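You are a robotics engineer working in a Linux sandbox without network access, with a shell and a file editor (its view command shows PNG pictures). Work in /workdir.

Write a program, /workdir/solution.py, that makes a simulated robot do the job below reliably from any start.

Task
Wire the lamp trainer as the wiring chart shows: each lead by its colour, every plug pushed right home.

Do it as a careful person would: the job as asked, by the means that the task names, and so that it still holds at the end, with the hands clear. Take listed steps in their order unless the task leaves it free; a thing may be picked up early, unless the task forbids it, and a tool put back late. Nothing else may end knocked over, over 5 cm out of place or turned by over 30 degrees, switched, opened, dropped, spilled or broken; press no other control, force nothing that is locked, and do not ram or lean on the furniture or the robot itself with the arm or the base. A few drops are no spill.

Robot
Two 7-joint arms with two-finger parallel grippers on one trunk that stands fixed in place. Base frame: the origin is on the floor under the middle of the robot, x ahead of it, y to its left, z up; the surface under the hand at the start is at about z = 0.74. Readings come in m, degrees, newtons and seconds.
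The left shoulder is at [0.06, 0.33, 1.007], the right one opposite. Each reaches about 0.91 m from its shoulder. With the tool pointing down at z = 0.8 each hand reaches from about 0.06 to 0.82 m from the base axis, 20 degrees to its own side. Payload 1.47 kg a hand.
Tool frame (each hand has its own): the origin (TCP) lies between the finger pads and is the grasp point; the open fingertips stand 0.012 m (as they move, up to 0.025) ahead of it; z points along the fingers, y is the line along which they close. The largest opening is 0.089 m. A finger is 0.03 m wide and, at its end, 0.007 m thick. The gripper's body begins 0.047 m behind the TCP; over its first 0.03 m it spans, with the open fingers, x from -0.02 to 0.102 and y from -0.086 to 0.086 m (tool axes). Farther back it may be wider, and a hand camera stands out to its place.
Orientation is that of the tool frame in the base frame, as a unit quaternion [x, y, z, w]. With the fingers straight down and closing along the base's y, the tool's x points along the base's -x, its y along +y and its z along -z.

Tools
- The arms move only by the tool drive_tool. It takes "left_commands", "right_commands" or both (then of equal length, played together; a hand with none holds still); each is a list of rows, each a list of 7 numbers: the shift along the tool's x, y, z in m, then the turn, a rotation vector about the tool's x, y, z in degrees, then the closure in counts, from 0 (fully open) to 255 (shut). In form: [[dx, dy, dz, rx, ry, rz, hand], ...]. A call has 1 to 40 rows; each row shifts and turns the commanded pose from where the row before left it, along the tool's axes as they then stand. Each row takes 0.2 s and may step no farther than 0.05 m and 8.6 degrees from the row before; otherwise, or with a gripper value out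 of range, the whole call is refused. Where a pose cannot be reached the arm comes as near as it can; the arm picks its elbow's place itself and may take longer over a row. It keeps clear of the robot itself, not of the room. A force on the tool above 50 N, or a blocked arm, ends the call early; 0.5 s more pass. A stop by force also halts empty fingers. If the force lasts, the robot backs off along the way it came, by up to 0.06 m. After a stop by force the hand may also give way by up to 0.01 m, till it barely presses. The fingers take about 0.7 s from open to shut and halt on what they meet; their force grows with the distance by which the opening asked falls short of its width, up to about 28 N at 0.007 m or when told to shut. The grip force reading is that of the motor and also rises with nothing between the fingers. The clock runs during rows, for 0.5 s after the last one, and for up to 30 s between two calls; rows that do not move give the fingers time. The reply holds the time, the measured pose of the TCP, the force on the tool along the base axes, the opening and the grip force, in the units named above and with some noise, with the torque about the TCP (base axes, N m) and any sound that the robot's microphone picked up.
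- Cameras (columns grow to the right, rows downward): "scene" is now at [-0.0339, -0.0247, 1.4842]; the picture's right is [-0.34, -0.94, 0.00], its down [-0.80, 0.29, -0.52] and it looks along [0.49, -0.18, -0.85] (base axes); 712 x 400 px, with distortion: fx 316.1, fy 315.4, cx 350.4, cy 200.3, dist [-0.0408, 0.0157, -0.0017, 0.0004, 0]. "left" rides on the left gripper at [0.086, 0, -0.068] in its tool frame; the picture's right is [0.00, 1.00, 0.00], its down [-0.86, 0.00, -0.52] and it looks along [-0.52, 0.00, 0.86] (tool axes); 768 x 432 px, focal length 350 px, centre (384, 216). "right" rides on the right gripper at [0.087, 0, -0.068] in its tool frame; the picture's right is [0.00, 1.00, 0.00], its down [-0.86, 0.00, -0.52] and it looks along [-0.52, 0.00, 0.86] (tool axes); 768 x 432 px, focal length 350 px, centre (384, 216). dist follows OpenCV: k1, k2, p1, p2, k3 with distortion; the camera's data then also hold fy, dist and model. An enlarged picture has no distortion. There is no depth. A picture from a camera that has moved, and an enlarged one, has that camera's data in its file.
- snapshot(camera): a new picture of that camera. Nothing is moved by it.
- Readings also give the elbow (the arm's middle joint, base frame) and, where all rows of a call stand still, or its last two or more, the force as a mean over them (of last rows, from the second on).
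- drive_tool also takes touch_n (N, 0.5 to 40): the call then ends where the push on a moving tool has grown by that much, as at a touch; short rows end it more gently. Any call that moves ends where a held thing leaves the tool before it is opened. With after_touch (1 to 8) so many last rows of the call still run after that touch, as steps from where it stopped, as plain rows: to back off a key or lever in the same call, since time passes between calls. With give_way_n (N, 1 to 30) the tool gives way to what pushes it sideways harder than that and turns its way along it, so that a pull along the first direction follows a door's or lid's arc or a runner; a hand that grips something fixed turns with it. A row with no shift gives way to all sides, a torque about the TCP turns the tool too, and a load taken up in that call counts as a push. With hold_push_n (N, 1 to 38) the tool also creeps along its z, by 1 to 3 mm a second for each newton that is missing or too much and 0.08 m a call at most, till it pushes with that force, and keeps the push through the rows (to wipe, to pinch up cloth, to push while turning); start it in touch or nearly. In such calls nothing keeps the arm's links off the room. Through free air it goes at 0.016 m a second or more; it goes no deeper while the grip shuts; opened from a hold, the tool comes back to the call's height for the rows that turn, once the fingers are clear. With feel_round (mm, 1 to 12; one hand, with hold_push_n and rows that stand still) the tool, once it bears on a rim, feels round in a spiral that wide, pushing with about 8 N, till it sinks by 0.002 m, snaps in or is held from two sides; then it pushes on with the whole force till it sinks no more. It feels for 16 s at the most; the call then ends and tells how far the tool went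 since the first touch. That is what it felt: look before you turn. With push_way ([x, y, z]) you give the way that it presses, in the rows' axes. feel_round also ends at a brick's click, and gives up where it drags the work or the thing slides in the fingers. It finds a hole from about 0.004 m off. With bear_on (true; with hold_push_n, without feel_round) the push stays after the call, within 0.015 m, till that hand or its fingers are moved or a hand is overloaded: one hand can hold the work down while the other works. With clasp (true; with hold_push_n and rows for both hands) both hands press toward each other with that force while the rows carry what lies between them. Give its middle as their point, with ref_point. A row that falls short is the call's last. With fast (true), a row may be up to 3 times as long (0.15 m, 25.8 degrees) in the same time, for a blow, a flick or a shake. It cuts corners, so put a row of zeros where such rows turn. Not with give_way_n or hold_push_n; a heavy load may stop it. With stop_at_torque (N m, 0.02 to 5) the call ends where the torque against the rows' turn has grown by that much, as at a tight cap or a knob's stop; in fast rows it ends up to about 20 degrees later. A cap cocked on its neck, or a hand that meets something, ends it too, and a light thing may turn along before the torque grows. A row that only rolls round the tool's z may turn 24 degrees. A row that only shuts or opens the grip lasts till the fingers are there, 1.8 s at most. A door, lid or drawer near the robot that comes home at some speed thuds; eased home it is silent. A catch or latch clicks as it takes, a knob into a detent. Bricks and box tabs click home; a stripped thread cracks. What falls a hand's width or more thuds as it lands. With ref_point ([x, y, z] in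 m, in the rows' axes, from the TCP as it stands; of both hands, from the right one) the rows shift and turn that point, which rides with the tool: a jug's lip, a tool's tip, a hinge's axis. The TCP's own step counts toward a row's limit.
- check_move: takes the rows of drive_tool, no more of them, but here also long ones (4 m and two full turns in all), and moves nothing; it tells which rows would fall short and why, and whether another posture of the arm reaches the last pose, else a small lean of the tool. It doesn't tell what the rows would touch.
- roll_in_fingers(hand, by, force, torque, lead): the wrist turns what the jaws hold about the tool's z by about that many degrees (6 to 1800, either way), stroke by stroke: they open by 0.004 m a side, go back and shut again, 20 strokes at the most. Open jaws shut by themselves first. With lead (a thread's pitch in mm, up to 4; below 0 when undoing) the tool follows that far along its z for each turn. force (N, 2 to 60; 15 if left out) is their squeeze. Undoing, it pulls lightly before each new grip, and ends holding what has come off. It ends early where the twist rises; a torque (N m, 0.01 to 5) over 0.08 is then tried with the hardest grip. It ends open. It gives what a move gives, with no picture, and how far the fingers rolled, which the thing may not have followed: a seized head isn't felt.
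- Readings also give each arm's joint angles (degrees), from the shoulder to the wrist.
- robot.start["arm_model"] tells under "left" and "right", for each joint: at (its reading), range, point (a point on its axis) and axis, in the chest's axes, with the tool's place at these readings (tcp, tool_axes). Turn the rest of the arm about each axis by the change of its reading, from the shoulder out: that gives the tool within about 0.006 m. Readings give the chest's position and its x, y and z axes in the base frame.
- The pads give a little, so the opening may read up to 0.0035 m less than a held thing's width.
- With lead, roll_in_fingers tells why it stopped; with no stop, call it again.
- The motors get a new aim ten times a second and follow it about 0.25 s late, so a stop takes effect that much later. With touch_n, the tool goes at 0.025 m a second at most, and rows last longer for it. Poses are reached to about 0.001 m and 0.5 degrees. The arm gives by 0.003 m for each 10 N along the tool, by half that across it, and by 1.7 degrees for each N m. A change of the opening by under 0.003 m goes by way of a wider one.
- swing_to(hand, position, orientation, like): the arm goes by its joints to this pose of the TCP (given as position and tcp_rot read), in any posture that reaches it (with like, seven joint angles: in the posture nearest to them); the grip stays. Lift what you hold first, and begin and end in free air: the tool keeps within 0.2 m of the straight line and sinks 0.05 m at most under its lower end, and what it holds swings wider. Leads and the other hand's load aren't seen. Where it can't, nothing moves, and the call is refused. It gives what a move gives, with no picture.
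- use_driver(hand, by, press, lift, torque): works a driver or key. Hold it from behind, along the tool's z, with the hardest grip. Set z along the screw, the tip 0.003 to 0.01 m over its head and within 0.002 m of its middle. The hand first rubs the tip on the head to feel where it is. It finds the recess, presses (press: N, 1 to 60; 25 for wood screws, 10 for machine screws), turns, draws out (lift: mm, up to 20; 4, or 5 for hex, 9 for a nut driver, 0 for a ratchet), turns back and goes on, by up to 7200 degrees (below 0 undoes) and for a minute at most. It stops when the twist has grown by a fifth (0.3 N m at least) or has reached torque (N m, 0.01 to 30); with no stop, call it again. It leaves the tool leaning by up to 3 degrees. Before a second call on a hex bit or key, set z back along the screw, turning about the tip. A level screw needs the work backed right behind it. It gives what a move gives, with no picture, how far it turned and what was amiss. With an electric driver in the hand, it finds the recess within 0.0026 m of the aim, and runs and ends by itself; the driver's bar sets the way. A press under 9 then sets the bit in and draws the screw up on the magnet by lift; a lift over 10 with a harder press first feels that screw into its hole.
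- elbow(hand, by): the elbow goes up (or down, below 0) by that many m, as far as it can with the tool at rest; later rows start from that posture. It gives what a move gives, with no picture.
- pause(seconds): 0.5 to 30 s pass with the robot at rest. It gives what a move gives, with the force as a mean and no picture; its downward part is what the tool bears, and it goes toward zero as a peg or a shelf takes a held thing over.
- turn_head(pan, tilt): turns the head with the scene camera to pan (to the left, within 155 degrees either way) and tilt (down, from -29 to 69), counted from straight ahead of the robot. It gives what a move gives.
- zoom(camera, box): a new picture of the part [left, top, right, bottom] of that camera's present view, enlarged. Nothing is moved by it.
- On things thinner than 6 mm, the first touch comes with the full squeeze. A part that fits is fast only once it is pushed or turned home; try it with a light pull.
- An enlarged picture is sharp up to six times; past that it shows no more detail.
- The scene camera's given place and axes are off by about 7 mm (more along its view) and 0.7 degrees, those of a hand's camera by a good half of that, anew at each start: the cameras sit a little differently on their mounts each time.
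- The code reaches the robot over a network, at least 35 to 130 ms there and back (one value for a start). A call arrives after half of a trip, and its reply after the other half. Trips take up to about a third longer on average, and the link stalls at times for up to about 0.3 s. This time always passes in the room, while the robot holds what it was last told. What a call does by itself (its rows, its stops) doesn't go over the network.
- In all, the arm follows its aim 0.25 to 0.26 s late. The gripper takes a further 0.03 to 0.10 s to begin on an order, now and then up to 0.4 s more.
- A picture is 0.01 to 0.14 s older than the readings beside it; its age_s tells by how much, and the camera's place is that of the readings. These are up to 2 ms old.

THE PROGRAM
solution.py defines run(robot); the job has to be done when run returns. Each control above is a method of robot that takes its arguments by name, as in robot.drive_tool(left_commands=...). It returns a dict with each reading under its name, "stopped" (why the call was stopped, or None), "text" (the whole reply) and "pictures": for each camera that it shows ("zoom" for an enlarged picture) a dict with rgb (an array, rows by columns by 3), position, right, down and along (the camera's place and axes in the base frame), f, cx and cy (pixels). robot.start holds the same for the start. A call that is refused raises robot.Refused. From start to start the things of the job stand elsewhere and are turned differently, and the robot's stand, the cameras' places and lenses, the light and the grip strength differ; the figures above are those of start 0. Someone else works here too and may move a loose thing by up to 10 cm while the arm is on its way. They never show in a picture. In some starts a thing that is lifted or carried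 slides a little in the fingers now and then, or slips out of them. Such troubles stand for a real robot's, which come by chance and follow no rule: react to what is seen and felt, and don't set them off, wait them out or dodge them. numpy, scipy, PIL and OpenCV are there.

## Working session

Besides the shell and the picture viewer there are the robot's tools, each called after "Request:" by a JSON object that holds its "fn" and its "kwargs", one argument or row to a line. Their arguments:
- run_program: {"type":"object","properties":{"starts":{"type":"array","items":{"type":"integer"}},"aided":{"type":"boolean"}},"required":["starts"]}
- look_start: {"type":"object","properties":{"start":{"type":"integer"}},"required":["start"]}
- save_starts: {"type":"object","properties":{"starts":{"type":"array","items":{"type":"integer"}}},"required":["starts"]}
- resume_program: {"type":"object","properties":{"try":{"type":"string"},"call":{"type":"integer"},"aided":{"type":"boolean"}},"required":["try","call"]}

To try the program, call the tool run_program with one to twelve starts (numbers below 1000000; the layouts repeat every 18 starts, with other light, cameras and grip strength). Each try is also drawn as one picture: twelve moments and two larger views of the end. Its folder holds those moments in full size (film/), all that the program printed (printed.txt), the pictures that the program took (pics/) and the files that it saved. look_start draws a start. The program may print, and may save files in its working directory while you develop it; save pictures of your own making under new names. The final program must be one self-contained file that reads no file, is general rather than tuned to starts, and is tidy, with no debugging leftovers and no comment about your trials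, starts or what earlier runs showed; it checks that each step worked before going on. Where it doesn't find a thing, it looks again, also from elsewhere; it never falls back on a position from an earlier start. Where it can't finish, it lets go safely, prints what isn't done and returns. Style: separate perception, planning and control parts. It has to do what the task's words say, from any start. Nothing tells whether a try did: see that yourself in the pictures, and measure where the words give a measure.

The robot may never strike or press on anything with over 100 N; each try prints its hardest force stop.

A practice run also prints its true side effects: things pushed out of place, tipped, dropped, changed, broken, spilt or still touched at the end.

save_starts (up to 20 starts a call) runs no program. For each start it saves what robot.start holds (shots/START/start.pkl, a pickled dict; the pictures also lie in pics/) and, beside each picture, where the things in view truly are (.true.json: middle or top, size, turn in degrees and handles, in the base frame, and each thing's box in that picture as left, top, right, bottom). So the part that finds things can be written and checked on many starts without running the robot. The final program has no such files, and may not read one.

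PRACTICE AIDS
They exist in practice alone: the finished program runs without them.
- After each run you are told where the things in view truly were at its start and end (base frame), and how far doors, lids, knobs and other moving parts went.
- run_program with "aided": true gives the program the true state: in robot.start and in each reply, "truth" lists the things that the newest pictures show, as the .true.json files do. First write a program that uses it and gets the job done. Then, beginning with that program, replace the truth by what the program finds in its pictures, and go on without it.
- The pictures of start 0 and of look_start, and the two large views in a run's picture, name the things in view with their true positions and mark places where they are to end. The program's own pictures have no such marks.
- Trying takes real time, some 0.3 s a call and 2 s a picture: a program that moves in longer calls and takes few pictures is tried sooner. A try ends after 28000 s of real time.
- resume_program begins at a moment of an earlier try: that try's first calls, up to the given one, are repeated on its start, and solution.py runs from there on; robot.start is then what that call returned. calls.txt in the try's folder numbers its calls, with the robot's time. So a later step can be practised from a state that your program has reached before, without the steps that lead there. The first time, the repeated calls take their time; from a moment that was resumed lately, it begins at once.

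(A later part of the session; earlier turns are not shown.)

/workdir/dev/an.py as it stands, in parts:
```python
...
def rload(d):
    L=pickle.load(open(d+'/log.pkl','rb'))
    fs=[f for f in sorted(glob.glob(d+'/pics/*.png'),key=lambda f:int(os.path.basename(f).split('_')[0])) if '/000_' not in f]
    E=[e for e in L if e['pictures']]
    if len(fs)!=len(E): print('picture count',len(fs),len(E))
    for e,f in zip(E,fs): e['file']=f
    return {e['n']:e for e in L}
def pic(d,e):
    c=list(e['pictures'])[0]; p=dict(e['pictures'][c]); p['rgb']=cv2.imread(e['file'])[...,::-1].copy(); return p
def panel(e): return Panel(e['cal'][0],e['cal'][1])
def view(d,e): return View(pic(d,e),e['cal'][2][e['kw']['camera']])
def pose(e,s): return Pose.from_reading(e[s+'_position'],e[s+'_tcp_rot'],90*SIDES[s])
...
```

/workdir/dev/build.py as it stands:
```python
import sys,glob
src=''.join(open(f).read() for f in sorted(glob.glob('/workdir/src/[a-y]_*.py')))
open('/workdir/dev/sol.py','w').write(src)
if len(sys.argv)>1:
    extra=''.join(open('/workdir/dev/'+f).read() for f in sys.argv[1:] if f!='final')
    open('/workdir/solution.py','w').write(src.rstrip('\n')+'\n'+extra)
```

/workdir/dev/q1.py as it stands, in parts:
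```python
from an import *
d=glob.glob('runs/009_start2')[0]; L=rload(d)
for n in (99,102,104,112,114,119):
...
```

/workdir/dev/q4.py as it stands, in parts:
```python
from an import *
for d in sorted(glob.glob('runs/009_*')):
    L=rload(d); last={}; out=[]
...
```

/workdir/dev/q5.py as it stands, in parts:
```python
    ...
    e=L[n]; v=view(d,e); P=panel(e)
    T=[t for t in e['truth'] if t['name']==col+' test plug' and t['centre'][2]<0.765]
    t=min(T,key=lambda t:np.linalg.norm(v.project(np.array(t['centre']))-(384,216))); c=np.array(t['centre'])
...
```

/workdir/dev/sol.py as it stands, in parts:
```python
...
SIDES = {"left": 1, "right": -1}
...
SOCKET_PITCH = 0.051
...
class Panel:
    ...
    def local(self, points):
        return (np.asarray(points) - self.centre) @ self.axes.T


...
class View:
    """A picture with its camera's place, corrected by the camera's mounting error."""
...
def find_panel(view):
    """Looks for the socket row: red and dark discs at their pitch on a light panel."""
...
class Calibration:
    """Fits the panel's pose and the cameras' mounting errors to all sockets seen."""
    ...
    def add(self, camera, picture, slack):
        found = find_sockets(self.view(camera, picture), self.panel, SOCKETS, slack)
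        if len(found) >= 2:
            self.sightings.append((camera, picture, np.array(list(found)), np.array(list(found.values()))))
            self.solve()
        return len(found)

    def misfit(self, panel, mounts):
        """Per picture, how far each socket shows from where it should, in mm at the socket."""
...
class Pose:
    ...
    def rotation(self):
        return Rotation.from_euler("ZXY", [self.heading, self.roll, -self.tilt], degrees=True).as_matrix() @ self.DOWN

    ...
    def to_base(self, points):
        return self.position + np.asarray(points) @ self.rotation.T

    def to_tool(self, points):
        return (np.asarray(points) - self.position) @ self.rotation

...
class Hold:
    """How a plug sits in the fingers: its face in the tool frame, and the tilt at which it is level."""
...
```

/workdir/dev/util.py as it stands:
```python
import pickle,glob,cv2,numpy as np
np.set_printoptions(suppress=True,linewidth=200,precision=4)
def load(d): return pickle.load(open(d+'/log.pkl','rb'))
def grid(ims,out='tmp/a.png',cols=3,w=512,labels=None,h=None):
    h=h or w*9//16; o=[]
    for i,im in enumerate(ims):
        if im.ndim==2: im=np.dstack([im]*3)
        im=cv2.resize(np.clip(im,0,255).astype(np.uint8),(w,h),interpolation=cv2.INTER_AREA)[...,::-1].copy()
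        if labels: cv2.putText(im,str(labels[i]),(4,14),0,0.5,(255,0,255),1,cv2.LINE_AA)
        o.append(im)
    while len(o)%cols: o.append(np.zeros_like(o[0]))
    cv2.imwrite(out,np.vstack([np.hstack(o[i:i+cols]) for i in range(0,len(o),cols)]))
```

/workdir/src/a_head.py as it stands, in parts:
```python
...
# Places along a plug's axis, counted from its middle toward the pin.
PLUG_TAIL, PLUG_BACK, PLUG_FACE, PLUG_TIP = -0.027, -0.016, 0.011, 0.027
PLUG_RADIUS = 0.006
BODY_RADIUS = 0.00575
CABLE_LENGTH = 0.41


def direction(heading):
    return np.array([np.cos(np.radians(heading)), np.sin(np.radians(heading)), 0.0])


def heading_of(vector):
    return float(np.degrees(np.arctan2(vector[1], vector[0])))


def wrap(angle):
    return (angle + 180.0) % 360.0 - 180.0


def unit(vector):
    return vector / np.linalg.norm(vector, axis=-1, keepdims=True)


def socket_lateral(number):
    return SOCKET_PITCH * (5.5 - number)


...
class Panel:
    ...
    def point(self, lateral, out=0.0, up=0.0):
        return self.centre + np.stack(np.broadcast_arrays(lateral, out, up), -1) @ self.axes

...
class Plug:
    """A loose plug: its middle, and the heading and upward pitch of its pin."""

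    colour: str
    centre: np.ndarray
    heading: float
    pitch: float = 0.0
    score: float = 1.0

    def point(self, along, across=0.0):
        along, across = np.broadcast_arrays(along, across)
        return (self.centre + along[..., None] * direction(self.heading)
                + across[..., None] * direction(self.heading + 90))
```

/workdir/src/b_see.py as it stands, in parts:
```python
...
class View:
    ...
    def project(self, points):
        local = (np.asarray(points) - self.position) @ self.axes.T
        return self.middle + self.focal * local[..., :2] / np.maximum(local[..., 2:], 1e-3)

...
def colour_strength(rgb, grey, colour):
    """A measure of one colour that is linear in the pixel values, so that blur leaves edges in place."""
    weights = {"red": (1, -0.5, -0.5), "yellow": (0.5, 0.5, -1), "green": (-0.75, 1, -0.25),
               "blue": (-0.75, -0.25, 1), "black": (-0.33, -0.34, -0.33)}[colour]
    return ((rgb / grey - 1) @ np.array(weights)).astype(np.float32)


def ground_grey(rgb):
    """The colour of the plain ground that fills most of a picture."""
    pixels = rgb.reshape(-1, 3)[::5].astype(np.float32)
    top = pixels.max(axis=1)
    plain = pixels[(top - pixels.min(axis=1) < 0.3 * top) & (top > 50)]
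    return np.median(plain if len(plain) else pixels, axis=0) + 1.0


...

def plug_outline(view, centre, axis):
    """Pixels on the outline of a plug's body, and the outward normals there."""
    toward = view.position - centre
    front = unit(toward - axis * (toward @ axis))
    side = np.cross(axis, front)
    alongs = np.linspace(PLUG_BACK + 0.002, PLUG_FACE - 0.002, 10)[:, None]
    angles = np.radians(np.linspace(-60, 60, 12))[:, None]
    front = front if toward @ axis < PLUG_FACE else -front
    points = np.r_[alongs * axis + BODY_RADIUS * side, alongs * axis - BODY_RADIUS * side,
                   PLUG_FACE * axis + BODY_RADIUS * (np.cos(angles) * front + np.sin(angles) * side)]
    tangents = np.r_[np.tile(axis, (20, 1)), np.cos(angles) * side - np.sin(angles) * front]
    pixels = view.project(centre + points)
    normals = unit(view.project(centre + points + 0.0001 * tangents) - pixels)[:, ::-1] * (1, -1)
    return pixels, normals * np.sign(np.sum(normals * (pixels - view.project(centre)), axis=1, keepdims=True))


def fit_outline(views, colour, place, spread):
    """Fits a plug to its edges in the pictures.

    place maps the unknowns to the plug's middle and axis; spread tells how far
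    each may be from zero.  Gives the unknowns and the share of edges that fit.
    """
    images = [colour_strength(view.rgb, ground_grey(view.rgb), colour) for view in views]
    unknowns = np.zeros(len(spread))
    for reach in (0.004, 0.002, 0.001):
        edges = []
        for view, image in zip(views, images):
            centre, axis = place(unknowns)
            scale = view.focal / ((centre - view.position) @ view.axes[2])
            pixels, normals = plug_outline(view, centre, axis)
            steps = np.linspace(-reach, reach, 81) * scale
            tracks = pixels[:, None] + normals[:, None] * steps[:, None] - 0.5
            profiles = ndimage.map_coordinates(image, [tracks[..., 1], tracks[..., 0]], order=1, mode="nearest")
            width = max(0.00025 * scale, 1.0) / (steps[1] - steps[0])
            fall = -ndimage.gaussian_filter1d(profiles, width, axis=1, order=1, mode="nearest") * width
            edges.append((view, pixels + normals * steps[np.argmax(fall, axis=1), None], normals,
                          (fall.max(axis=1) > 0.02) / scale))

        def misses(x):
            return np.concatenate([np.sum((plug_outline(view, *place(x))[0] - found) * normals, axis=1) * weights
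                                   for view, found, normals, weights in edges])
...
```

View /workdir/tmp/a.png

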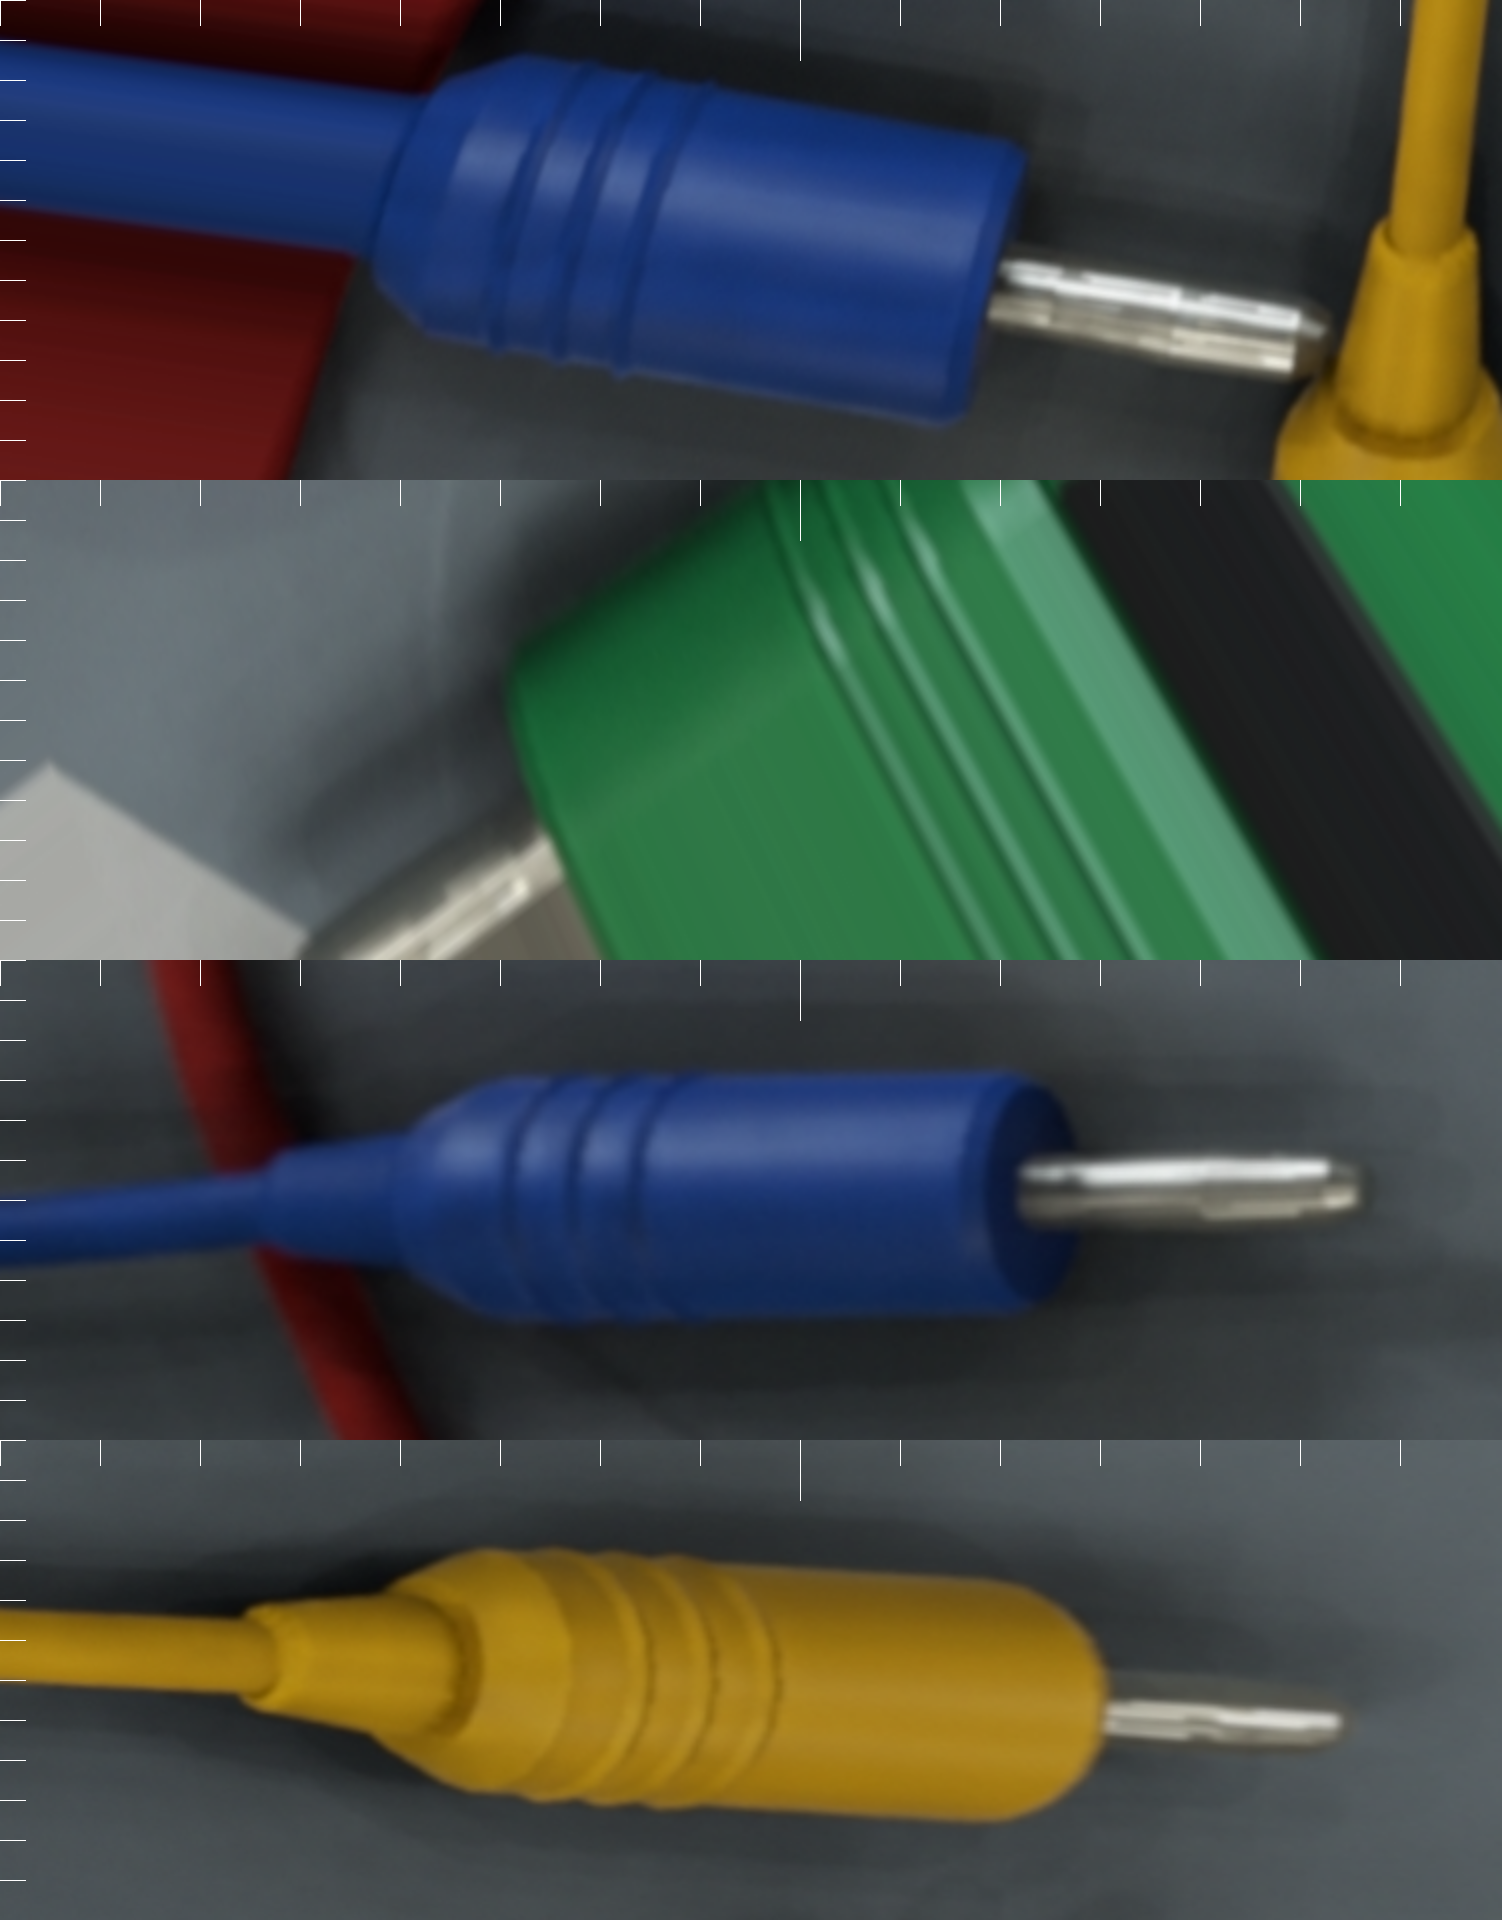

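```bash
cd /workdir && cp -r src src_v1 && python3 - <<'E'
import re
p='src/a_head.py'; s=open(p).read()
s=s.replace('''PLUG_TAIL, PLUG_BACK, PLUG_FACE, PLUG_TIP = -0.027, -0.016, 0.011, 0.027
PLUG_RADIUS = 0.006
BODY_RADIUS = 0.00575
CABLE_LENGTH = 0.41
''','''PLUG_TAIL, PLUG_FACE, PLUG_TIP = -0.027, 0.011, 0.027
PLUG_RADIUS = 0.006
PLUG_PROFILE = ((PLUG_FACE, 0.005), (0.010, PLUG_RADIUS), (-0.015, PLUG_RADIUS), (-0.019, 0.004))
CABLE_RADIUS = 0.002
CABLE_LENGTH = 0.41
''')
s=s.replace('''its middle, and the heading and upward pitch of its pin."""''','''its middle and the heading of its pin."""''').replace("    pitch: float = 0.0\n","")
open(p,'w').write(s)
p='src/b_see.py'; s=open(p).read()
s=s[:s.index('def plug_outline')]+'''def plug_outline(view, centre, axis):
    """Points on a plug's outline, counted from its middle, and the outward normals there in the picture."""
    side = unit(np.cross(axis, centre - view.position))
    angles = np.linspace(0, 2 * np.pi, 32, endpoint=False)[:, None]
    ring = np.cos(angles) * side + np.sin(angles) * np.cross(axis, side)
    points = np.concatenate([along * axis + radius * ring for along, radius in PLUG_PROFILE])
    hull = cv2.convexHull(view.project(centre + points).astype(np.float32), returnPoints=False).ravel()
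    hull = points[np.r_[hull, hull[0]]]
    lengths = np.r_[0, np.cumsum(np.linalg.norm(np.diff(view.project(centre + hull), axis=0), axis=1))]
    points = np.stack([np.interp(np.linspace(0, lengths[-1], 64, endpoint=False), lengths, part) for part in hull.T], -1)
    tangents = np.roll(points, -1, axis=0) - np.roll(points, 1, axis=0)
    free = (points @ axis > -0.01) | (np.abs(points @ side) > 0.004)
    alongs = np.linspace(-0.022, PLUG_TAIL, 4)[:, None]
    points = np.concatenate([points[free]] + [alongs * axis + sign * (0.0058 + alongs / 8) * side for sign in (-1, 1)])
    tangents = np.r_[unit(tangents[free]), np.tile(axis, (8, 1))]
    pixels = view.project(centre + points)
    normals = unit(view.project(centre + points + 0.0001 * tangents) - pixels)[:, ::-1] * (1, -1)
    return points, normals * np.sign(np.sum(normals * (pixels - view.project(centre)), axis=1, keepdims=True))


class Edges:
    """The edges of one colour in a picture, to match a plug's outline against."""

    def __init__(self, view, colour, near):
        self.view = view
        image = colour_strength(view.rgb, ground_grey(view.rgb), colour)
        blur = max(0.0004 * view.focal / ((near - view.position) @ view.axes[2]), 1.0)
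        self.slopes = np.stack([blur * ndimage.gaussian_filter(image, blur, order=order) for order in ((0, 1), (1, 0))], -1)

    def best_match(self, centre, axes, shifts):
        """The share of the outline that lies on edges, with the axis and shift that make it largest."""
        best = (-1.0, None, None)
        for axis in axes:
            points, normals = plug_outline(self.view, centre, axis)
            pixels = (self.view.project(centre + shifts[:, None] + points) - 0.5).astype(np.float32)
            slopes = cv2.remap(self.slopes, pixels[..., 0], pixels[..., 1], cv2.INTER_LINEAR)
            scores = np.mean(np.clip(-np.sum(slopes * normals, axis=-1), 0, None) ** 2
                             / (np.sum(slopes ** 2, axis=-1) + 0.04 * np.linalg.norm(slopes, axis=-1) + 1e-6), axis=1)
            if scores.max() > best[0]:
                best = (float(scores.max()), axis, shifts[np.argmax(scores)])
        return best


def span(reach, step):
    return np.arange(-reach, reach + step / 2, step)


def locate_plug(view, plug, reach, turns):
    """The exact pose of a plug near the given one, from a close picture; its score tells how well it fits."""
    edges = Edges(view, plug.colour, plug.centre)
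    for turns, reach, step in ((turns, reach, 0.001), (span(3, 1), 0.0015, 0.00025)):
        shifts = plug.point(span(reach, step)[:, None], span(0.7 * reach, step)[None, :]).reshape(-1, 3) - plug.centre
        score, axis, shift = edges.best_match(plug.centre, [direction(plug.heading + turn) for turn in turns], shifts)
        plug = Plug(plug.colour, plug.centre + shift, heading_of(axis), score)
    return plug


def seat_gap(view, panel, number, colour):
    """How far a plug's face stands off its socket, and how well the plug's outline fits there."""
    centre = panel.point(socket_lateral(number), PLUG_FACE)
    shifts = panel.point(span(0.001, 0.00025)[:, None], np.arange(-0.002, 0.013, 0.00025)[None, :]).reshape(-1, 3)
    axes = [direction(panel.heading + turn) for turn in span(3, 1.5)]
    score, _, shift = Edges(view, colour, centre).best_match(centre, axes, shifts - panel.centre)
    return float(shift @ panel.axes[1]), score
'''
open(p,'w').write(s)
E
./py dev/build.py && cat > dev/q2.py <<'E'
from an import *
import sys,time
ims=[];lab=[]; rng=np.random.default_rng(0)
for d in sorted(glob.glob('runs/009_*')):
    L=rload(d); seen=set(); k=0
    for n,e in L.items():
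        if e['name']=='zoom' and e['who'][2] in ('look_at','pick'):
            v=view(d,e); P=panel(e); s=e['kw']['camera']
            T=[t for t in e['truth'] if 'test plug' in t['name'] and t['centre'][2]<0.765]
            if not T: continue
            t=min(T,key=lambda t:np.linalg.norm(v.project(np.array(t['centre']))-(384,216)))
            c=np.array(t['centre']); col=t['name'].split()[0]
            if d[-2:] in ('14','t4','t8'):
                k+=1
                if k>12: break
            hd=heading_of(v.axes[0])-90
            c0=c.copy(); c0[2]=P.table+PLUG_RADIUS; c0[:2]+=rng.uniform(-.004,.004,2)
            t0=time.time()
            r=locate_plug(v,Plug(col,c0,hd),0.012,np.r_[span(20,4),180+span(20,4)])
            f=lambda p:(np.array([(p.centre-c)@direction(p.heading),(p.centre-c)@direction(p.heading+90),(p.centre-c)[2]])*1000).round(1)
            print(d[-2:],n,e['who'][2][:4],col,t['tilt'],f(r),round(r.score,2),round(wrap(r.heading-hd),1),end=' | ' if e['who'][2]=='look_at' else '\n')
            if col=='black' or r.score<0.6:
                im=v.rgb.copy(); px=v.project(r.centre+plug_outline(v,r.centre,direction(r.heading))[0])
                for q in px: cv2.circle(im,tuple(np.round(q).astype(int)),2,(255,0,255),-1)
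                ims.append(im[:,168:600]); lab.append((d[-2:],n,round(r.score,2)))
print(time.time()-t0)
grid(ims[:24],'tmp/a.png',6,280,lab,280)
E
./py dev/q2.py
```

```text
12 34 look green 90 [-0.6 -2.3 -0.4] 0.73 0.0 | 12 37 pick green 90 [ 0.  -2.1 -0.4] 0.58 1.0
12 60 look blue 90 [-0.5 -1.7 -0.4] 0.79 0.0 | 12 63 pick blue 90 [-0.4 -1.6 -0.4] 0.65 1.0
12 84 look blue 90 [-0.  -0.9 -0.4] 0.82 -1.0 | 12 87 pick blue 90 [-0.1 -0.9 -0.4] 0.85 1.0
12 109 look black 89 [-0.1 -1.7 -0.4] 0.74 -1.0 | 12 112 pick black 89 [-0.  -1.5 -0.4] 0.75 1.0
12 131 look yellow 90 [-0.7 -2.1 -0.4] 0.85 1.0 | 12 134 pick yellow 90 [-0.2 -2.1 -0.4] 0.76 2.0
12 155 look yellow 90 [ 0.7  1.7 -0.4] 0.88 -1.0 | 12 158 pick yellow 90 [ 1.1  1.6 -0.4] 0.78 1.0
12 178 look blue 90 [ 1.   0.8 -0.4] 0.83 1.0 | 12 181 pick blue 90 [ 0.7  1.2 -0.4] 0.84 0.0
12 190 look blue 90 [ 1.4  0.1 -0.4] 0.83 -1.0 | 12 193 pick blue 90 [ 1.6  0.2 -0.4] 0.7 1.0
12 214 look green 90 [ 0.9  0.3 -0.4] 0.74 -1.0 | 12 217 pick green 90 [ 0.9 -0.1 -0.4] 0.62 -1.0
12 238 look black 90 [ 0.9  1.5 -0.4] 0.64 -2.0 | 12 241 pick black 90 [ 1.4  1.8 -0.4] 0.59 1.0
12 261 look red 90 [ 1.2  1.5 -0.4] 0.85 -2.0 | 12 264 pick red 90 [ 1.6  1.2 -0.4] 0.71 0.0
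12 273 look red 90 [ 0.5  1.2 -0.4] 0.85 -2.0 | 12 276 pick red 90 [ 1.4  1.2 -0.4] 0.69 -1.0
14 34 look green 90 [-0.6 -1.3 -0.2] 0.73 2.0 | 14 37 pick green 90 [-0.5 -1.6 -0.2] 0.42 -1.0
14 64 look green 90 [-0.6  0.1 -0.2] 0.76 -3.0 | 14 67 pick green 90 [-1.5  0.2 -0.2] 0.53 -1.0
14 84 look green 90 [-0.1 -1.5 -0.2] 0.74 3.0 | 14 87 pick green 90 [-0.6 -1.3 -0.2] 0.53 0.0
14 103 look green 72 [10.7  1.4 -8.2] 0.38 -19.0 | 14 106 pick green 90 [ -6.1 -14.9  -0.2] 0.0 -23.0
14 114 look green 90 [-0.2 -0.7 -0.2] 0.76 -2.0 | 14 117 pick green 90 [-0.3 -0.8 -0.2] 0.55 0.0
14 130 look green 90 [ 0.8 -0.2 -0.2] 0.77 0.0 | 14 133 pick green 90 [ 1.2 -0.4 -0.2] 0.57 1.0
t2 33 look green 90 [-0.6  0.4  0.6] 0.72 2.0 | t2 36 pick green 90 [-0.9  0.5  0.6] 0.56 -1.0
t2 63 look blue 90 [-0.8  0.8  0.6] 0.81 -1.0 | t2 66 pick blue 90 [-0.8  0.8  0.6] 0.72 -1.0
t2 75 look blue 90 [-1.2  0.5  0.6] 0.79 0.0 | t2 78 pick blue 90 [-1.6  0.8  0.6] 0.62 -1.0
t2 99 look black 90 [-0.3  0.7  0.6] 0.73 -2.0 | t2 102 pick black 90 [0.1 0.5 0.6] 0.57 -1.0
t2 122 look yellow 90 [-0.1  0.4  0.6] 0.86 0.0 | t2 125 pick yellow 90 [-0.8  0.6  0.6] 0.7 0.0
t2 141 look yellow 90 [-1.4 -1.9  0.6] 0.88 -2.0 | t2 144 pick yellow 90 [-1.  -2.   0.6] 0.66 0.0
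t2 163 look blue 90 [-1.1 -2.2  0.6] 0.79 0.0 | t2 166 pick blue 90 [-0.5 -2.2  0.6] 0.62 1.0
t2 185 look green 90 [-1.7 -1.5  0.6] 0.67 0.0 | t2 188 pick green 90 [-1.1 -1.5  0.6] 0.55 0.0
t2 205 look black 90 [-0.8 -1.4  0.6] 0.62 -4.0 | t2 208 pick black 90 [-0.7 -1.5  0.6] 0.46 -1.0
t2 224 look red 90 [-1.4 -2.3  0.6] 0.79 -1.0 | t2 227 pick red 90 [-1.1 -2.2  0.6] 0.64 0.0
t2 236 look red 90 [-0.6 -2.5  0.6] 0.78 -2.0 | t2 239 pick red 90 [-0.7 -2.4  0.6] 0.58 1.0
t2 260 look red 90 [-1.  -0.9  0.6] 0.84 -1.0 | t2 263 pick red 90 [-1.1 -1.1  0.6] 0.73 -1.0
t3 33 look green 90 [-0.1 -1.2  0.8] 0.72 -1.0 | t3 36 pick green 90 [-0.1 -1.2  0.8] 0.6 -1.0
t3 62 look blue 90 [ 0.2 -0.8  0.8] 0.79 3.0 | t3 65 pick blue 90 [ 0.  -0.9  0.8] 0.64 -1.0
t3 85 look black 90 [-0.3 -0.3  0.8] 0.71 -2.0 | t3 88 pick black 90 [-0.5 -0.4  0.8] 0.73 0.0
t3 109 look yellow 90 [-0.2 -1.4  0.8] 0.85 1.0 | t3 112 pick yellow 90 [-0.  -1.   0.8] 0.77 0.0
t3 131 look yellow 90 [-1.8  2.4  0.8] 0.87 0.0 | t3 134 pick yellow 90 [-1.3  1.6  0.8] 0.79 0.0
t3 142 look yellow 90 [-1.3  1.9  0.8] 0.88 0.0 | t3 145 pick yellow 90 [ 8.1 -2.2  0.8] 0.76 -178.0
t3 163 look blue 90 [-1.7  0.3  0.8] 0.76 -179.0 | t3 166 pick blue 90 [-1.5  0.6  0.8] 0.7 179.0
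t3 174 look blue 90 [-2.3  1.1  0.8] 0.83 1.0 | t3 177 pick blue 90 [-2.7  1.   0.8] 0.77 1.0
t3 186 look blue 90 [-4.2  1.3  0.8] 0.84 0.0 | t3 189 pick blue 90 [-4.8  1.2  0.8] 0.72 0.0
t3 206 look blue 82 [ 0.4  1.6 -1.2] 0.74 2.0 | t3 209 pick blue 83 [ 2.9  1.  -1.2] 0.58 2.0
t3 218 look blue 90 [-0.3  1.2  0.8] 0.84 -2.0 | t3 221 pick blue 90 [-0.4  1.3  0.8] 0.78 -1.0
t3 238 look green 90 [-1.2  1.4  0.8] 0.74 -1.0 | t3 241 pick green 90 [-1.4  1.5  0.8] 0.71 -1.0
t3 259 look black 90 [-1.6  2.6  0.8] 0.73 0.0 | t3 262 pick black 90 [ 6.4 -2.3  0.8] 0.57 179.0
t3 280 look red 90 [-1.5  2.2  0.8] 0.82 -1.0 | t3 283 pick red 90 [-1.5  2.4  0.8] 0.69 0.0
t3 292 look red 90 [-2.5  1.7  0.8] 0.85 -3.0 | t3 295 pick red 90 [-2.5  1.8  0.8] 0.68 -1.0
t4 34 look green 90 [-1.3  0.7  0.2] 0.72 2.0 | t4 37 pick green 90 [-2.2  0.6  0.2] 0.58 0.0
t4 67 look green 90 [ 0.6 -0.1  0.2] 0.74 -2.0 | t4 70 pick green 90 [0.1 0.2 0.2] 0.63 -1.0
t4 83 look green 90 [-0.3 -0.2  0.2] 0.77 1.0 | t4 86 pick green 90 [ 0.4 -0.4  0.2] 0.7 2.0
t4 99 look green 93 [ 1.9 -0.1 -2.8] 0.73 0.0 | t4 102 pick green 93 [ 4.4  0.2 -2.8] 0.5 -2.0
t4 119 look green 92 [ 2.4 -0.5 -3.8] 0.75 -3.0 | t4 122 pick green 92 [ 6.2 -0.7 -3.8] 0.6 -2.0
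t4 138 look green 93 [ 1.5 -0.1 -2.8] 0.74 -4.0 | t4 141 pick green 93 [ 5.  -0.2 -2.8] 0.51 0.0
t8 34 look green 90 [ 0.5 -2.1 -0. ] 0.73 3.0 | t8 37 pick green 90 [ 0.8 -2.4 -0. ] 0.57 1.0
t8 66 look green 90 [ 0.2  0.8 -0. ] 0.74 -2.0 | t8 69 pick green 90 [ 0.4  0.7 -0. ] 0.74 0.0
t8 78 look green 90 [-0.  0. -0.] 0.75 0.0 | t8 81 pick green 90 [-0.2 -0.1 -0. ] 0.76 0.0
t8 91 look green 96 [ 3.5 -1.5 -2. ] 0.74 1.0 | t8 94 pick green 95 [ 4.4 -1.2 -2. ] 0.55 2.0
t8 110 look green 97 [ 4.  -0.2 -3. ] 0.72 0.0 | t8 113 pick green 97 [ 8.6 -0.3 -3. ] 0.63 1.0
t8 127 look green 96 [ 3.3 -0.1 -3. ] 0.74 7.0 | t8 130 pick green 96 [ 6.8 -0.1 -3. ] 0.5 2.0
0.21877241134643555
```

```bash
cd /workdir && cat > dev/q4.py <<'E'
from an import *
for d in sorted(glob.glob('runs/009_*')):
    L=rload(d); last={}; D={'left':[], 'right':[]}
    for n,e in L.items():
        for s in SIDES:
            if s+'_position' in e and e['name']=='drive_tool': last[s]=pose(e,s)
        if e['pictures'] and e['kw']['camera']!='scene':
            s=e['kw']['camera']; p=list(e['pictures'].values())[0]
            D[s].append((last[s],np.array(p['position']),np.array([p['right'],p['down'],p['along']])))
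    for s,X in D.items():
        if len(X)<12: continue
        A=np.concatenate([np.c_[ps.rotation,np.eye(3)] for ps,_,_ in X]); b=np.concatenate([c-ps.position for ps,c,_ in X])
        x0=np.linalg.lstsq(A[:,:3],b,rcond=None)[0]; x=np.linalg.lstsq(A,b,rcond=None)[0]
        R=[Rotation.from_matrix(ps.rotation.T@ax.T) for ps,_,ax in X]; m=Rotation.concatenate(R).mean()
        r=np.concatenate([ps.rotation@(q*m.inv()).as_rotvec(degrees=True) for (ps,_,_),q in zip(X,R)]); y=np.linalg.lstsq(A,r,rcond=None)[0]
        print(d[-7:],s,len(X),'rigid rms',(1000*np.std(A[:,:3]@x0-b)).round(2),'with world',(1000*np.std(A@x-b)).round(2),(x*1000).round(1),'rot rms',np.std(r).round(2),np.std(A@y-r).round(2),y[3:].round(2))
E
./py dev/q4.py; cat start0/pics/000_left.json; grep -n "zoom\|snapshot" runs/009_start3/calls.txt | head -3; python3 - <<'E'
import pickle
L=pickle.load(open('/workdir/runs/009_start3/log.pkl','rb'))
print([ (e['name'],list(e.keys()),e['text']) for e in L if e['name']=='snapshot'][2])
E
```

```text
start12 left 35 rigid rms 0.35 with world 0.16 [ 86.6  -0.  -67.8   0.9   0.1   0.5] rot rms 0.05 0.04 [-0.02  0.02  0.  ]
start12 right 39 rigid rms 0.61 with world 0.15 [ 86.5  -0.1 -68.    0.9  -1.2  -0.6] rot rms 0.05 0.05 [-0.01  0.03 -0.03]
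start14 left 64 rigid rms 0.32 with world 0.16 [ 86.6  -0.  -67.7   0.8  -0.1   0.6] rot rms 0.06 0.05 [-0.07  0.04 -0.02]
_start2 left 37 rigid rms 0.39 with world 0.17 [ 86.5  -0.  -67.6  -0.9  -0.2   0.6] rot rms 0.05 0.05 [0.01 0.02 0.15]
_start2 right 37 rigid rms 0.64 with world 0.15 [ 86.5   0.  -67.9  -1.1   1.1  -0.5] rot rms 0.05 0.05 [ 0.01 -0.02  0.06]
_start3 left 29 rigid rms 0.33 with world 0.18 [ 86.6  -0.  -67.5   0.5   0.6   0.7] rot rms 0.06 0.04 [ 0.02 -0.09 -0.11]
_start3 right 51 rigid rms 0.59 with world 0.16 [ 86.6  -0.1 -67.7   1.5  -0.   -0.3] rot rms 0.05 0.04 [ 0.   -0.08 -0.06]
_start4 left 71 rigid rms 0.26 with world 0.16 [ 86.6   0.  -67.6  -0.1  -0.9   0.7] rot rms 0.05 0.05 [0.02 0.05 0.01]
_start8 left 42 rigid rms 0.32 with world 0.16 [ 86.5  -0.  -67.8   0.7   0.4   0.5] rot rms 0.05 0.05 [ 0.05 -0.02 -0.02]
{"position": [0.232, 0.0354, 1.232], "right": [-0.0012, 1.0, 0.0021], "down": [0.8563, -0.0001, 0.5166], "along": [0.5166, 0.0024, -0.8563], "f": 349.9, "cx": 384.0, "cy": 216.0, "age_s": 0.041}4:4 8.2 s snapshot
5:5 8.3 s zoom
6:6 8.8 s zoom
('snapshot', ['stopped', 'text', 'taken', 'truth', 'name', 'kw', 'who', 'n', 'pictures', 'cal', 'plugged'], 'taken')
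```

```bash
cd /workdir && cat > dev/q6.py <<'E'
from an import *
for d in ['runs/009_start12','runs/009_start2','runs/009_start3']:
    L=rload(d); last={}; cal=None; E=[]
    for n,e in L.items():
        for s in SIDES:
            if s+'_position' in e and e['name']=='drive_tool': last[s]=pose(e,s)
        if not e['pictures']: continue
        s=e['kw']['camera']
        if not ('prepare' in e['who'] or 'look_at' in e['who']): continue
        p=pic(d,e)
        if s!='scene': p['position']=last[s].to_base([0.0865,0,-0.0678])
        if 'prepare' in e['who']:
            if n==5: cal=Calibration(find_panel(View(p)))
            elif n==6: cal.add('scene',p,0.008)
            elif s!='scene': cal.add(s,p,0.008 if any(c==s for c,*_ in cal.sightings) else 0.022)
            continue
        v=cal.view(s,p); P=cal.panel
        T=[t for t in e['truth'] if 'test plug' in t['name'] and t['centre'][2]<0.765]
        t=min(T,key=lambda t:np.linalg.norm(v.project(np.array(t['centre']))-(384,216)))
        c=np.array(t['centre']); col=t['name'].split()[0]
        c0=c.copy(); c0[2]=P.table+PLUG_RADIUS
        r=locate_plug(v,Plug(col,c0,heading_of(v.axes[0])-90),0.012,np.r_[span(20,4),180+span(20,4)])
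        E.append(np.array([(r.centre-c)@direction(r.heading),(r.centre-c)@direction(r.heading+90),(r.centre-c)[2]])*1000)
    e=np.concatenate(cal.misfit(cal.panel,cal.mounts))
    print(d,np.sqrt(np.mean(e**2)).round(3),cal.panel,{k:(v*1000).round(1) for k,v in cal.mounts.items()}); print(np.array(E).T.round(1))
E
./py dev/q6.py
```

```text
runs/009_start12 0.112 Panel(centre=array([0.59  , 0.0813, 0.7849]), heading=-5.33425009144663) {'scene': array([ -5.1,   0.5, -18.7,   0.5,   6.5,  -3. ]), 'left': array([ 1.1, -0.2, -2.6, -2.3,  2. , -3.7]), 'right': array([-4. ,  2.5, -4.8, -3.1, -2.2, -4.7])}
[[-1.2 -1.  -1.3 -1.3 -1.  -0.8 -0.5 -0.5 -0.8 -0.5 -0.3 -1. ]
 [ 0.1  0.8  0.   0.8  0.3  0.8  0.5  0.3  0.5  0.8  1.1  0.5]
 [-0.1 -0.1 -0.1 -0.1 -0.1 -0.1 -0.1 -0.1 -0.1 -0.1 -0.1 -0.1]]
runs/009_start2 0.155 Panel(centre=array([ 0.4704, -0.0095,  0.7852]), heading=2.703576788133634) {'scene': array([ 0.1,  0.1, -5.3,  0.9,  2.1,  2.3]), 'left': array([ 2. ,  1.5,  3.3,  5.5, -6.8,  1.4]), 'right': array([ 0.6,  3.5, -3.7,  4.6,  5.6, -1.6])}
[[-0.3 -0.5 -0.5  0.5  0.2 -1.  -0.7 -0.5 -0.5 -1.2 -0.2 -1. ]
 [-0.5  0.  -0.2 -0.2 -0.2  0.  -0.2  0.1  0.5 -0.5 -0.7 -0.2]
 [ 0.2  0.2  0.2  0.2  0.2  0.2  0.2  0.2  0.2  0.2  0.2  0.2]]
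runs/009_start3 0.119 Panel(centre=array([0.5337, 0.0309, 0.7849]), heading=-11.600483710334588) {'scene': array([ -1.1,   1.7,  11.4,  -1.1,   6.3, -17.8]), 'left': array([ 0.5, -1.7, -1.4, -5.6,  1.8,  5.2]), 'right': array([-0. ,  0.9,  5.4, -9.1, -1.5,  0.9])}
[[-0.7 -0.5 -1.  -1.  -1.  -0.8 -1.2 -0.2 -1.2  1.5  0.  -0.5 -0.2 -0.8 -1.2]
 [-0.7  0.   0.3 -0.7  0.5  0.   0.4  0.1  0.   0.   0.  -0.5  0.8  0.8  0. ]
 [-0.1 -0.1 -0.1 -0.1 -0.1 -0.1 -0.1 -0.1 -0.1 -2.1 -0.1 -0.1 -0.1 -0.1 -0.1]]
```

```bash
cd /workdir && cat > dev/q7.py <<'E'
from an import *
ims=[];lab=[]
for d in ['runs/009_start12','runs/009_start2','runs/009_start3']:
    L=rload(d); last={}; cal=None; E=[]; k=0
    for n,e in L.items():
        for s in SIDES:
            if s+'_position' in e and e['name']=='drive_tool': last[s]=pose(e,s)
        if not e['pictures']: continue
        s=e['kw']['camera']
        if not ('prepare' in e['who'] or e['who'][2]=='plug_in'): continue
        p=pic(d,e)
        if s!='scene': p['position']=last[s].to_base([0.0865,0,-0.0678])
        if 'prepare' in e['who']:
            if n==5: cal=Calibration(find_panel(View(p)))
            elif n==6: cal.add('scene',p,0.008)
            elif s!='scene': cal.add(s,p,0.008 if any(c==s for c,*_ in cal.sightings) else 0.022)
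            continue
        v=cal.view(s,p); P=cal.panel; ps=last[s]
        T=[t for t in e['truth'] if 'test plug' in t['name']]
        t=min(T,key=lambda t:np.linalg.norm(ps.to_tool(t['centre'])-(0,0,.02)))
        c=np.array(t['centre']); col=t['name'].split()[0]
        loc=ps.to_tool(c)*(1,0,1); h=Hold(loc,12.0); c=ps.to_base(loc); ax=ps.rotation@h.axis
        sh=(span(0.012,0.00025)[:,None,None]*ax+span(0.001,0.0005)[None,:,None]*ps.rotation[:,1]).reshape(-1,3)
        sc,_,b=Edges(v,col,c).best_match(c,[ax],sh)
        out=P.local(c)[1]
        print(d[-2:],n,col,'out',round(out*1000),'slide',round(1000*b@ax,1),round(sc,2),'| seat',np.round(np.array(seat_gap(v,P,int(round(5.5-P.local(c)[0]/SOCKET_PITCH)),col))*(1000,1),2) if out<0.02 else '')
        if col=='black':
            im=v.rgb.copy(); px=v.project(c+b+plug_outline(v,c,ax)[0])
            for q in px: cv2.circle(im,tuple(np.round(q).astype(int)),2,(255,0,255),-1)
            ims.append(im[:,168:600]); lab.append((d[-2:],n,round(sc,2)))
grid(ims[:24],'tmp/a.png',6,280,lab,280)
E
./py dev/q7.py | paste - - | cut -c1-200
```

```text
12 39 green out 147 slide -1.5 0.37 | seat 	12 42 green out 43 slide -1.5 0.33 | seat 
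12 45 green out 30 slide -2.5 0.33 | seat 	12 47 green out 10 slide -1.0 0.32 | seat [-0.5   0.32]
12 65 blue out 88 slide -1.5 0.48 | seat 	12 71 blue out 42 slide -2.0 0.38 | seat 
12 74 blue out 29 slide -1.5 0.37 | seat 	12 76 blue out 13 slide -0.7 0.39 | seat [1.5  0.38]
12 89 blue out 41 slide -1.0 0.64 | seat 	12 95 blue out 43 slide -1.2 0.41 | seat 
12 100 blue out 29 slide -2.5 0.39 | seat 	12 102 blue out 9 slide -1.2 0.38 | seat [-0.5  0.4]
12 114 black out 198 slide -1.5 0.34 | seat 	12 119 black out 43 slide -1.7 0.48 | seat 
12 122 black out 31 slide -1.7 0.43 | seat 	12 124 black out 10 slide 2.8 0.32 | seat [-1.75  0.44]
12 136 yellow out 237 slide -1.0 0.58 | seat 	12 141 yellow out 43 slide -1.2 0.49 | seat 
12 145 yellow out 30 slide -2.7 0.47 | seat 	12 147 yellow out 10 slide -1.2 0.47 | seat [-0.5   0.47]
12 160 yellow out 202 slide -0.5 0.73 | seat 	12 164 yellow out 43 slide -1.2 0.5 | seat 
12 169 yellow out 31 slide -2.2 0.49 | seat 	12 171 yellow out 10 slide -1.5 0.52 | seat [-0.    0.54]
12 195 blue out 92 slide -1.0 0.63 | seat 	12 201 blue out 43 slide -1.5 0.39 | seat 
12 205 blue out 31 slide -0.5 0.38 | seat 	12 207 blue out 9 slide -0.7 0.39 | seat [-0.5   0.43]
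12 219 green out 95 slide -0.7 0.46 | seat 	12 225 green out 43 slide -1.2 0.32 | seat 
12 228 green out 30 slide -0.2 0.32 | seat 	12 230 green out 9 slide -0.5 0.38 | seat [-1.5   0.38]
12 243 black out 229 slide -0.7 0.45 | seat 	12 249 black out 44 slide -1.5 0.36 | seat 
12 252 black out 30 slide -2.5 0.32 | seat 	12 254 black out 10 slide 2.8 0.28 | seat [-2.   0.4]
12 278 red out 84 slide -0.7 0.68 | seat 	12 286 red out 45 slide -0.7 0.47 | seat 
12 289 red out 31 slide -2.0 0.41 | seat 	12 291 red out 10 slide -0.5 0.46 | seat [-0.25  0.46]
t2 38 green out 156 slide 1.3 0.41 | seat 	t2 43 green out 45 slide -0.7 0.33 | seat 
t2 48 green out 32 slide 0.0 0.32 | seat 	t2 50 green out 10 slide 0.8 0.33 | seat [-1.25  0.35]
t2 80 blue out 100 slide 0.0 0.47 | seat 	t2 86 blue out 44 slide 0.0 0.36 | seat 
t2 89 blue out 31 slide 0.5 0.34 | seat 	t2 91 blue out 10 slide 0.8 0.34 | seat [-1.25  0.37]
t2 104 black out 242 slide 0.0 0.39 | seat 	t2 107 black out 50 slide 0.3 0.57 | seat 
t2 112 black out 37 slide 0.3 0.54 | seat 	t2 114 black out 10 slide 3.5 0.33 | seat [-1.75  0.43]
t2 127 yellow out 200 slide 1.0 0.68 | seat 	t2 130 yellow out 45 slide 0.3 0.52 | seat 
t2 132 yellow out 32 slide -1.2 0.49 | seat 	t2 134 yellow out 10 slide 0.8 0.46 | seat [-1.25  0.51]
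t2 146 yellow out 221 slide 0.3 0.7 | seat 	t2 150 yellow out 44 slide -0.5 0.51 | seat 
t2 153 yellow out 31 slide -1.0 0.46 | seat 	t2 155 yellow out 10 slide -0.5 0.51 | seat [-1.5   0.49]
t2 168 blue out 141 slide 0.3 0.61 | seat 	t2 172 blue out 43 slide -1.2 0.43 | seat 
t2 176 blue out 30 slide -0.7 0.39 | seat 	t2 178 blue out 10 slide -0.2 0.44 | seat [-0.5   0.45]
t2 190 green out 174 slide -0.7 0.48 | seat 	t2 194 green out 44 slide 0.0 0.38 | seat 
t2 196 green out 30 slide -0.7 0.37 | seat 	t2 198 green out 10 slide -0.2 0.37 | seat [-0.5  0.4]
t2 210 black out 266 slide -0.7 0.4 | seat 	t2 214 black out 49 slide -0.2 0.41 | seat 
t2 216 black out 36 slide -1.0 0.41 | seat 	t2 218 black out 10 slide 4.0 0.29 | seat [-2.    0.35]
t2 241 red out 87 slide -0.2 0.58 | seat 	t2 247 red out 44 slide 0.0 0.46 | seat 
t2 251 red out 30 slide -0.7 0.41 | seat 	t2 253 red out 9 slide 0.0 0.45 | seat [-1.    0.46]
t2 265 red out 288 slide 0.5 0.68 | seat 	t2 270 red out 46 slide 0.5 0.43 | seat 
t2 274 red out 32 slide -1.2 0.39 | seat 	t2 276 red out 10 slide 0.3 0.41 | seat [-1.5   0.45]
t3 38 green out 245 slide -1.0 0.41 | seat 	t3 42 green out 44 slide -1.0 0.35 | seat 
t3 46 green out 30 slide -0.7 0.33 | seat 	t3 48 green out 10 slide -0.7 0.34 | seat [-0.5   0.35]
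t3 67 blue out 147 slide -0.7 0.44 | seat 	t3 71 blue out 44 slide 0.3 0.39 | seat 
t3 76 blue out 32 slide 0.3 0.37 | seat 	t3 78 blue out 10 slide -0.5 0.38 | seat [-0.5   0.39]
t3 90 black out 287 slide 0.0 0.36 | seat 	t3 96 black out 44 slide -0.7 0.53 | seat 
t3 99 black out 31 slide -1.0 0.4 | seat 	t3 101 black out 10 slide -0.5 0.33 | seat [-0.75  0.42]
t3 114 yellow out 164 slide -1.0 0.56 | seat 	t3 119 yellow out 45 slide -1.2 0.54 | seat 
t3 122 yellow out 30 slide -1.7 0.54 | seat 	t3 124 yellow out 11 slide -1.5 0.55 | seat [0.75 0.55]
t3 147 yellow out 123 slide -0.5 0.68 | seat 	t3 151 yellow out 42 slide 0.0 0.57 | seat 
t3 154 yellow out 29 slide -0.2 0.51 | seat 	t3 156 yellow out 10 slide 0.3 0.52 | seat [-1.    0.52]
t3 191 blue out 148 slide -0.7 0.63 | seat 	t3 195 blue out 40 slide 0.5 0.41 | seat 
t3 198 blue out 27 slide -0.5 0.42 | seat 	t3 200 blue out 10 slide -0.2 0.43 | seat [-0.75  0.47]
t3 223 blue out 87 slide -1.0 0.47 | seat 	t3 226 blue out 43 slide -0.2 0.37 | seat 
t3 229 blue out 30 slide 0.0 0.36 | seat 	t3 231 blue out 10 slide -0.7 0.37 | seat [-1.75  0.39]
t3 243 green out 155 slide -1.2 0.41 | seat 	t3 246 green out 43 slide -0.5 0.35 | seat 
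t3 250 green out 29 slide -0.5 0.34 | seat 	t3 252 green out 10 slide -1.0 0.32 | seat [-2.    0.32]
t3 264 black out 230 slide -1.2 0.38 | seat 	t3 269 black out 41 slide -1.0 0.36 | seat 
t3 272 black out 28 slide 10.8 0.28 | seat 	t3 274 black out 10 slide -1.2 0.3 | seat [-1.5   0.39]
t3 297 red out 82 slide -1.0 0.6 | seat 	t3 303 red out 41 slide -1.0 0.57 | seat 
t3 306 red out 29 slide -0.2 0.53 | seat 	t3 308 red out 11 slide -0.7 0.54 | seat [-0.    0.56]
```

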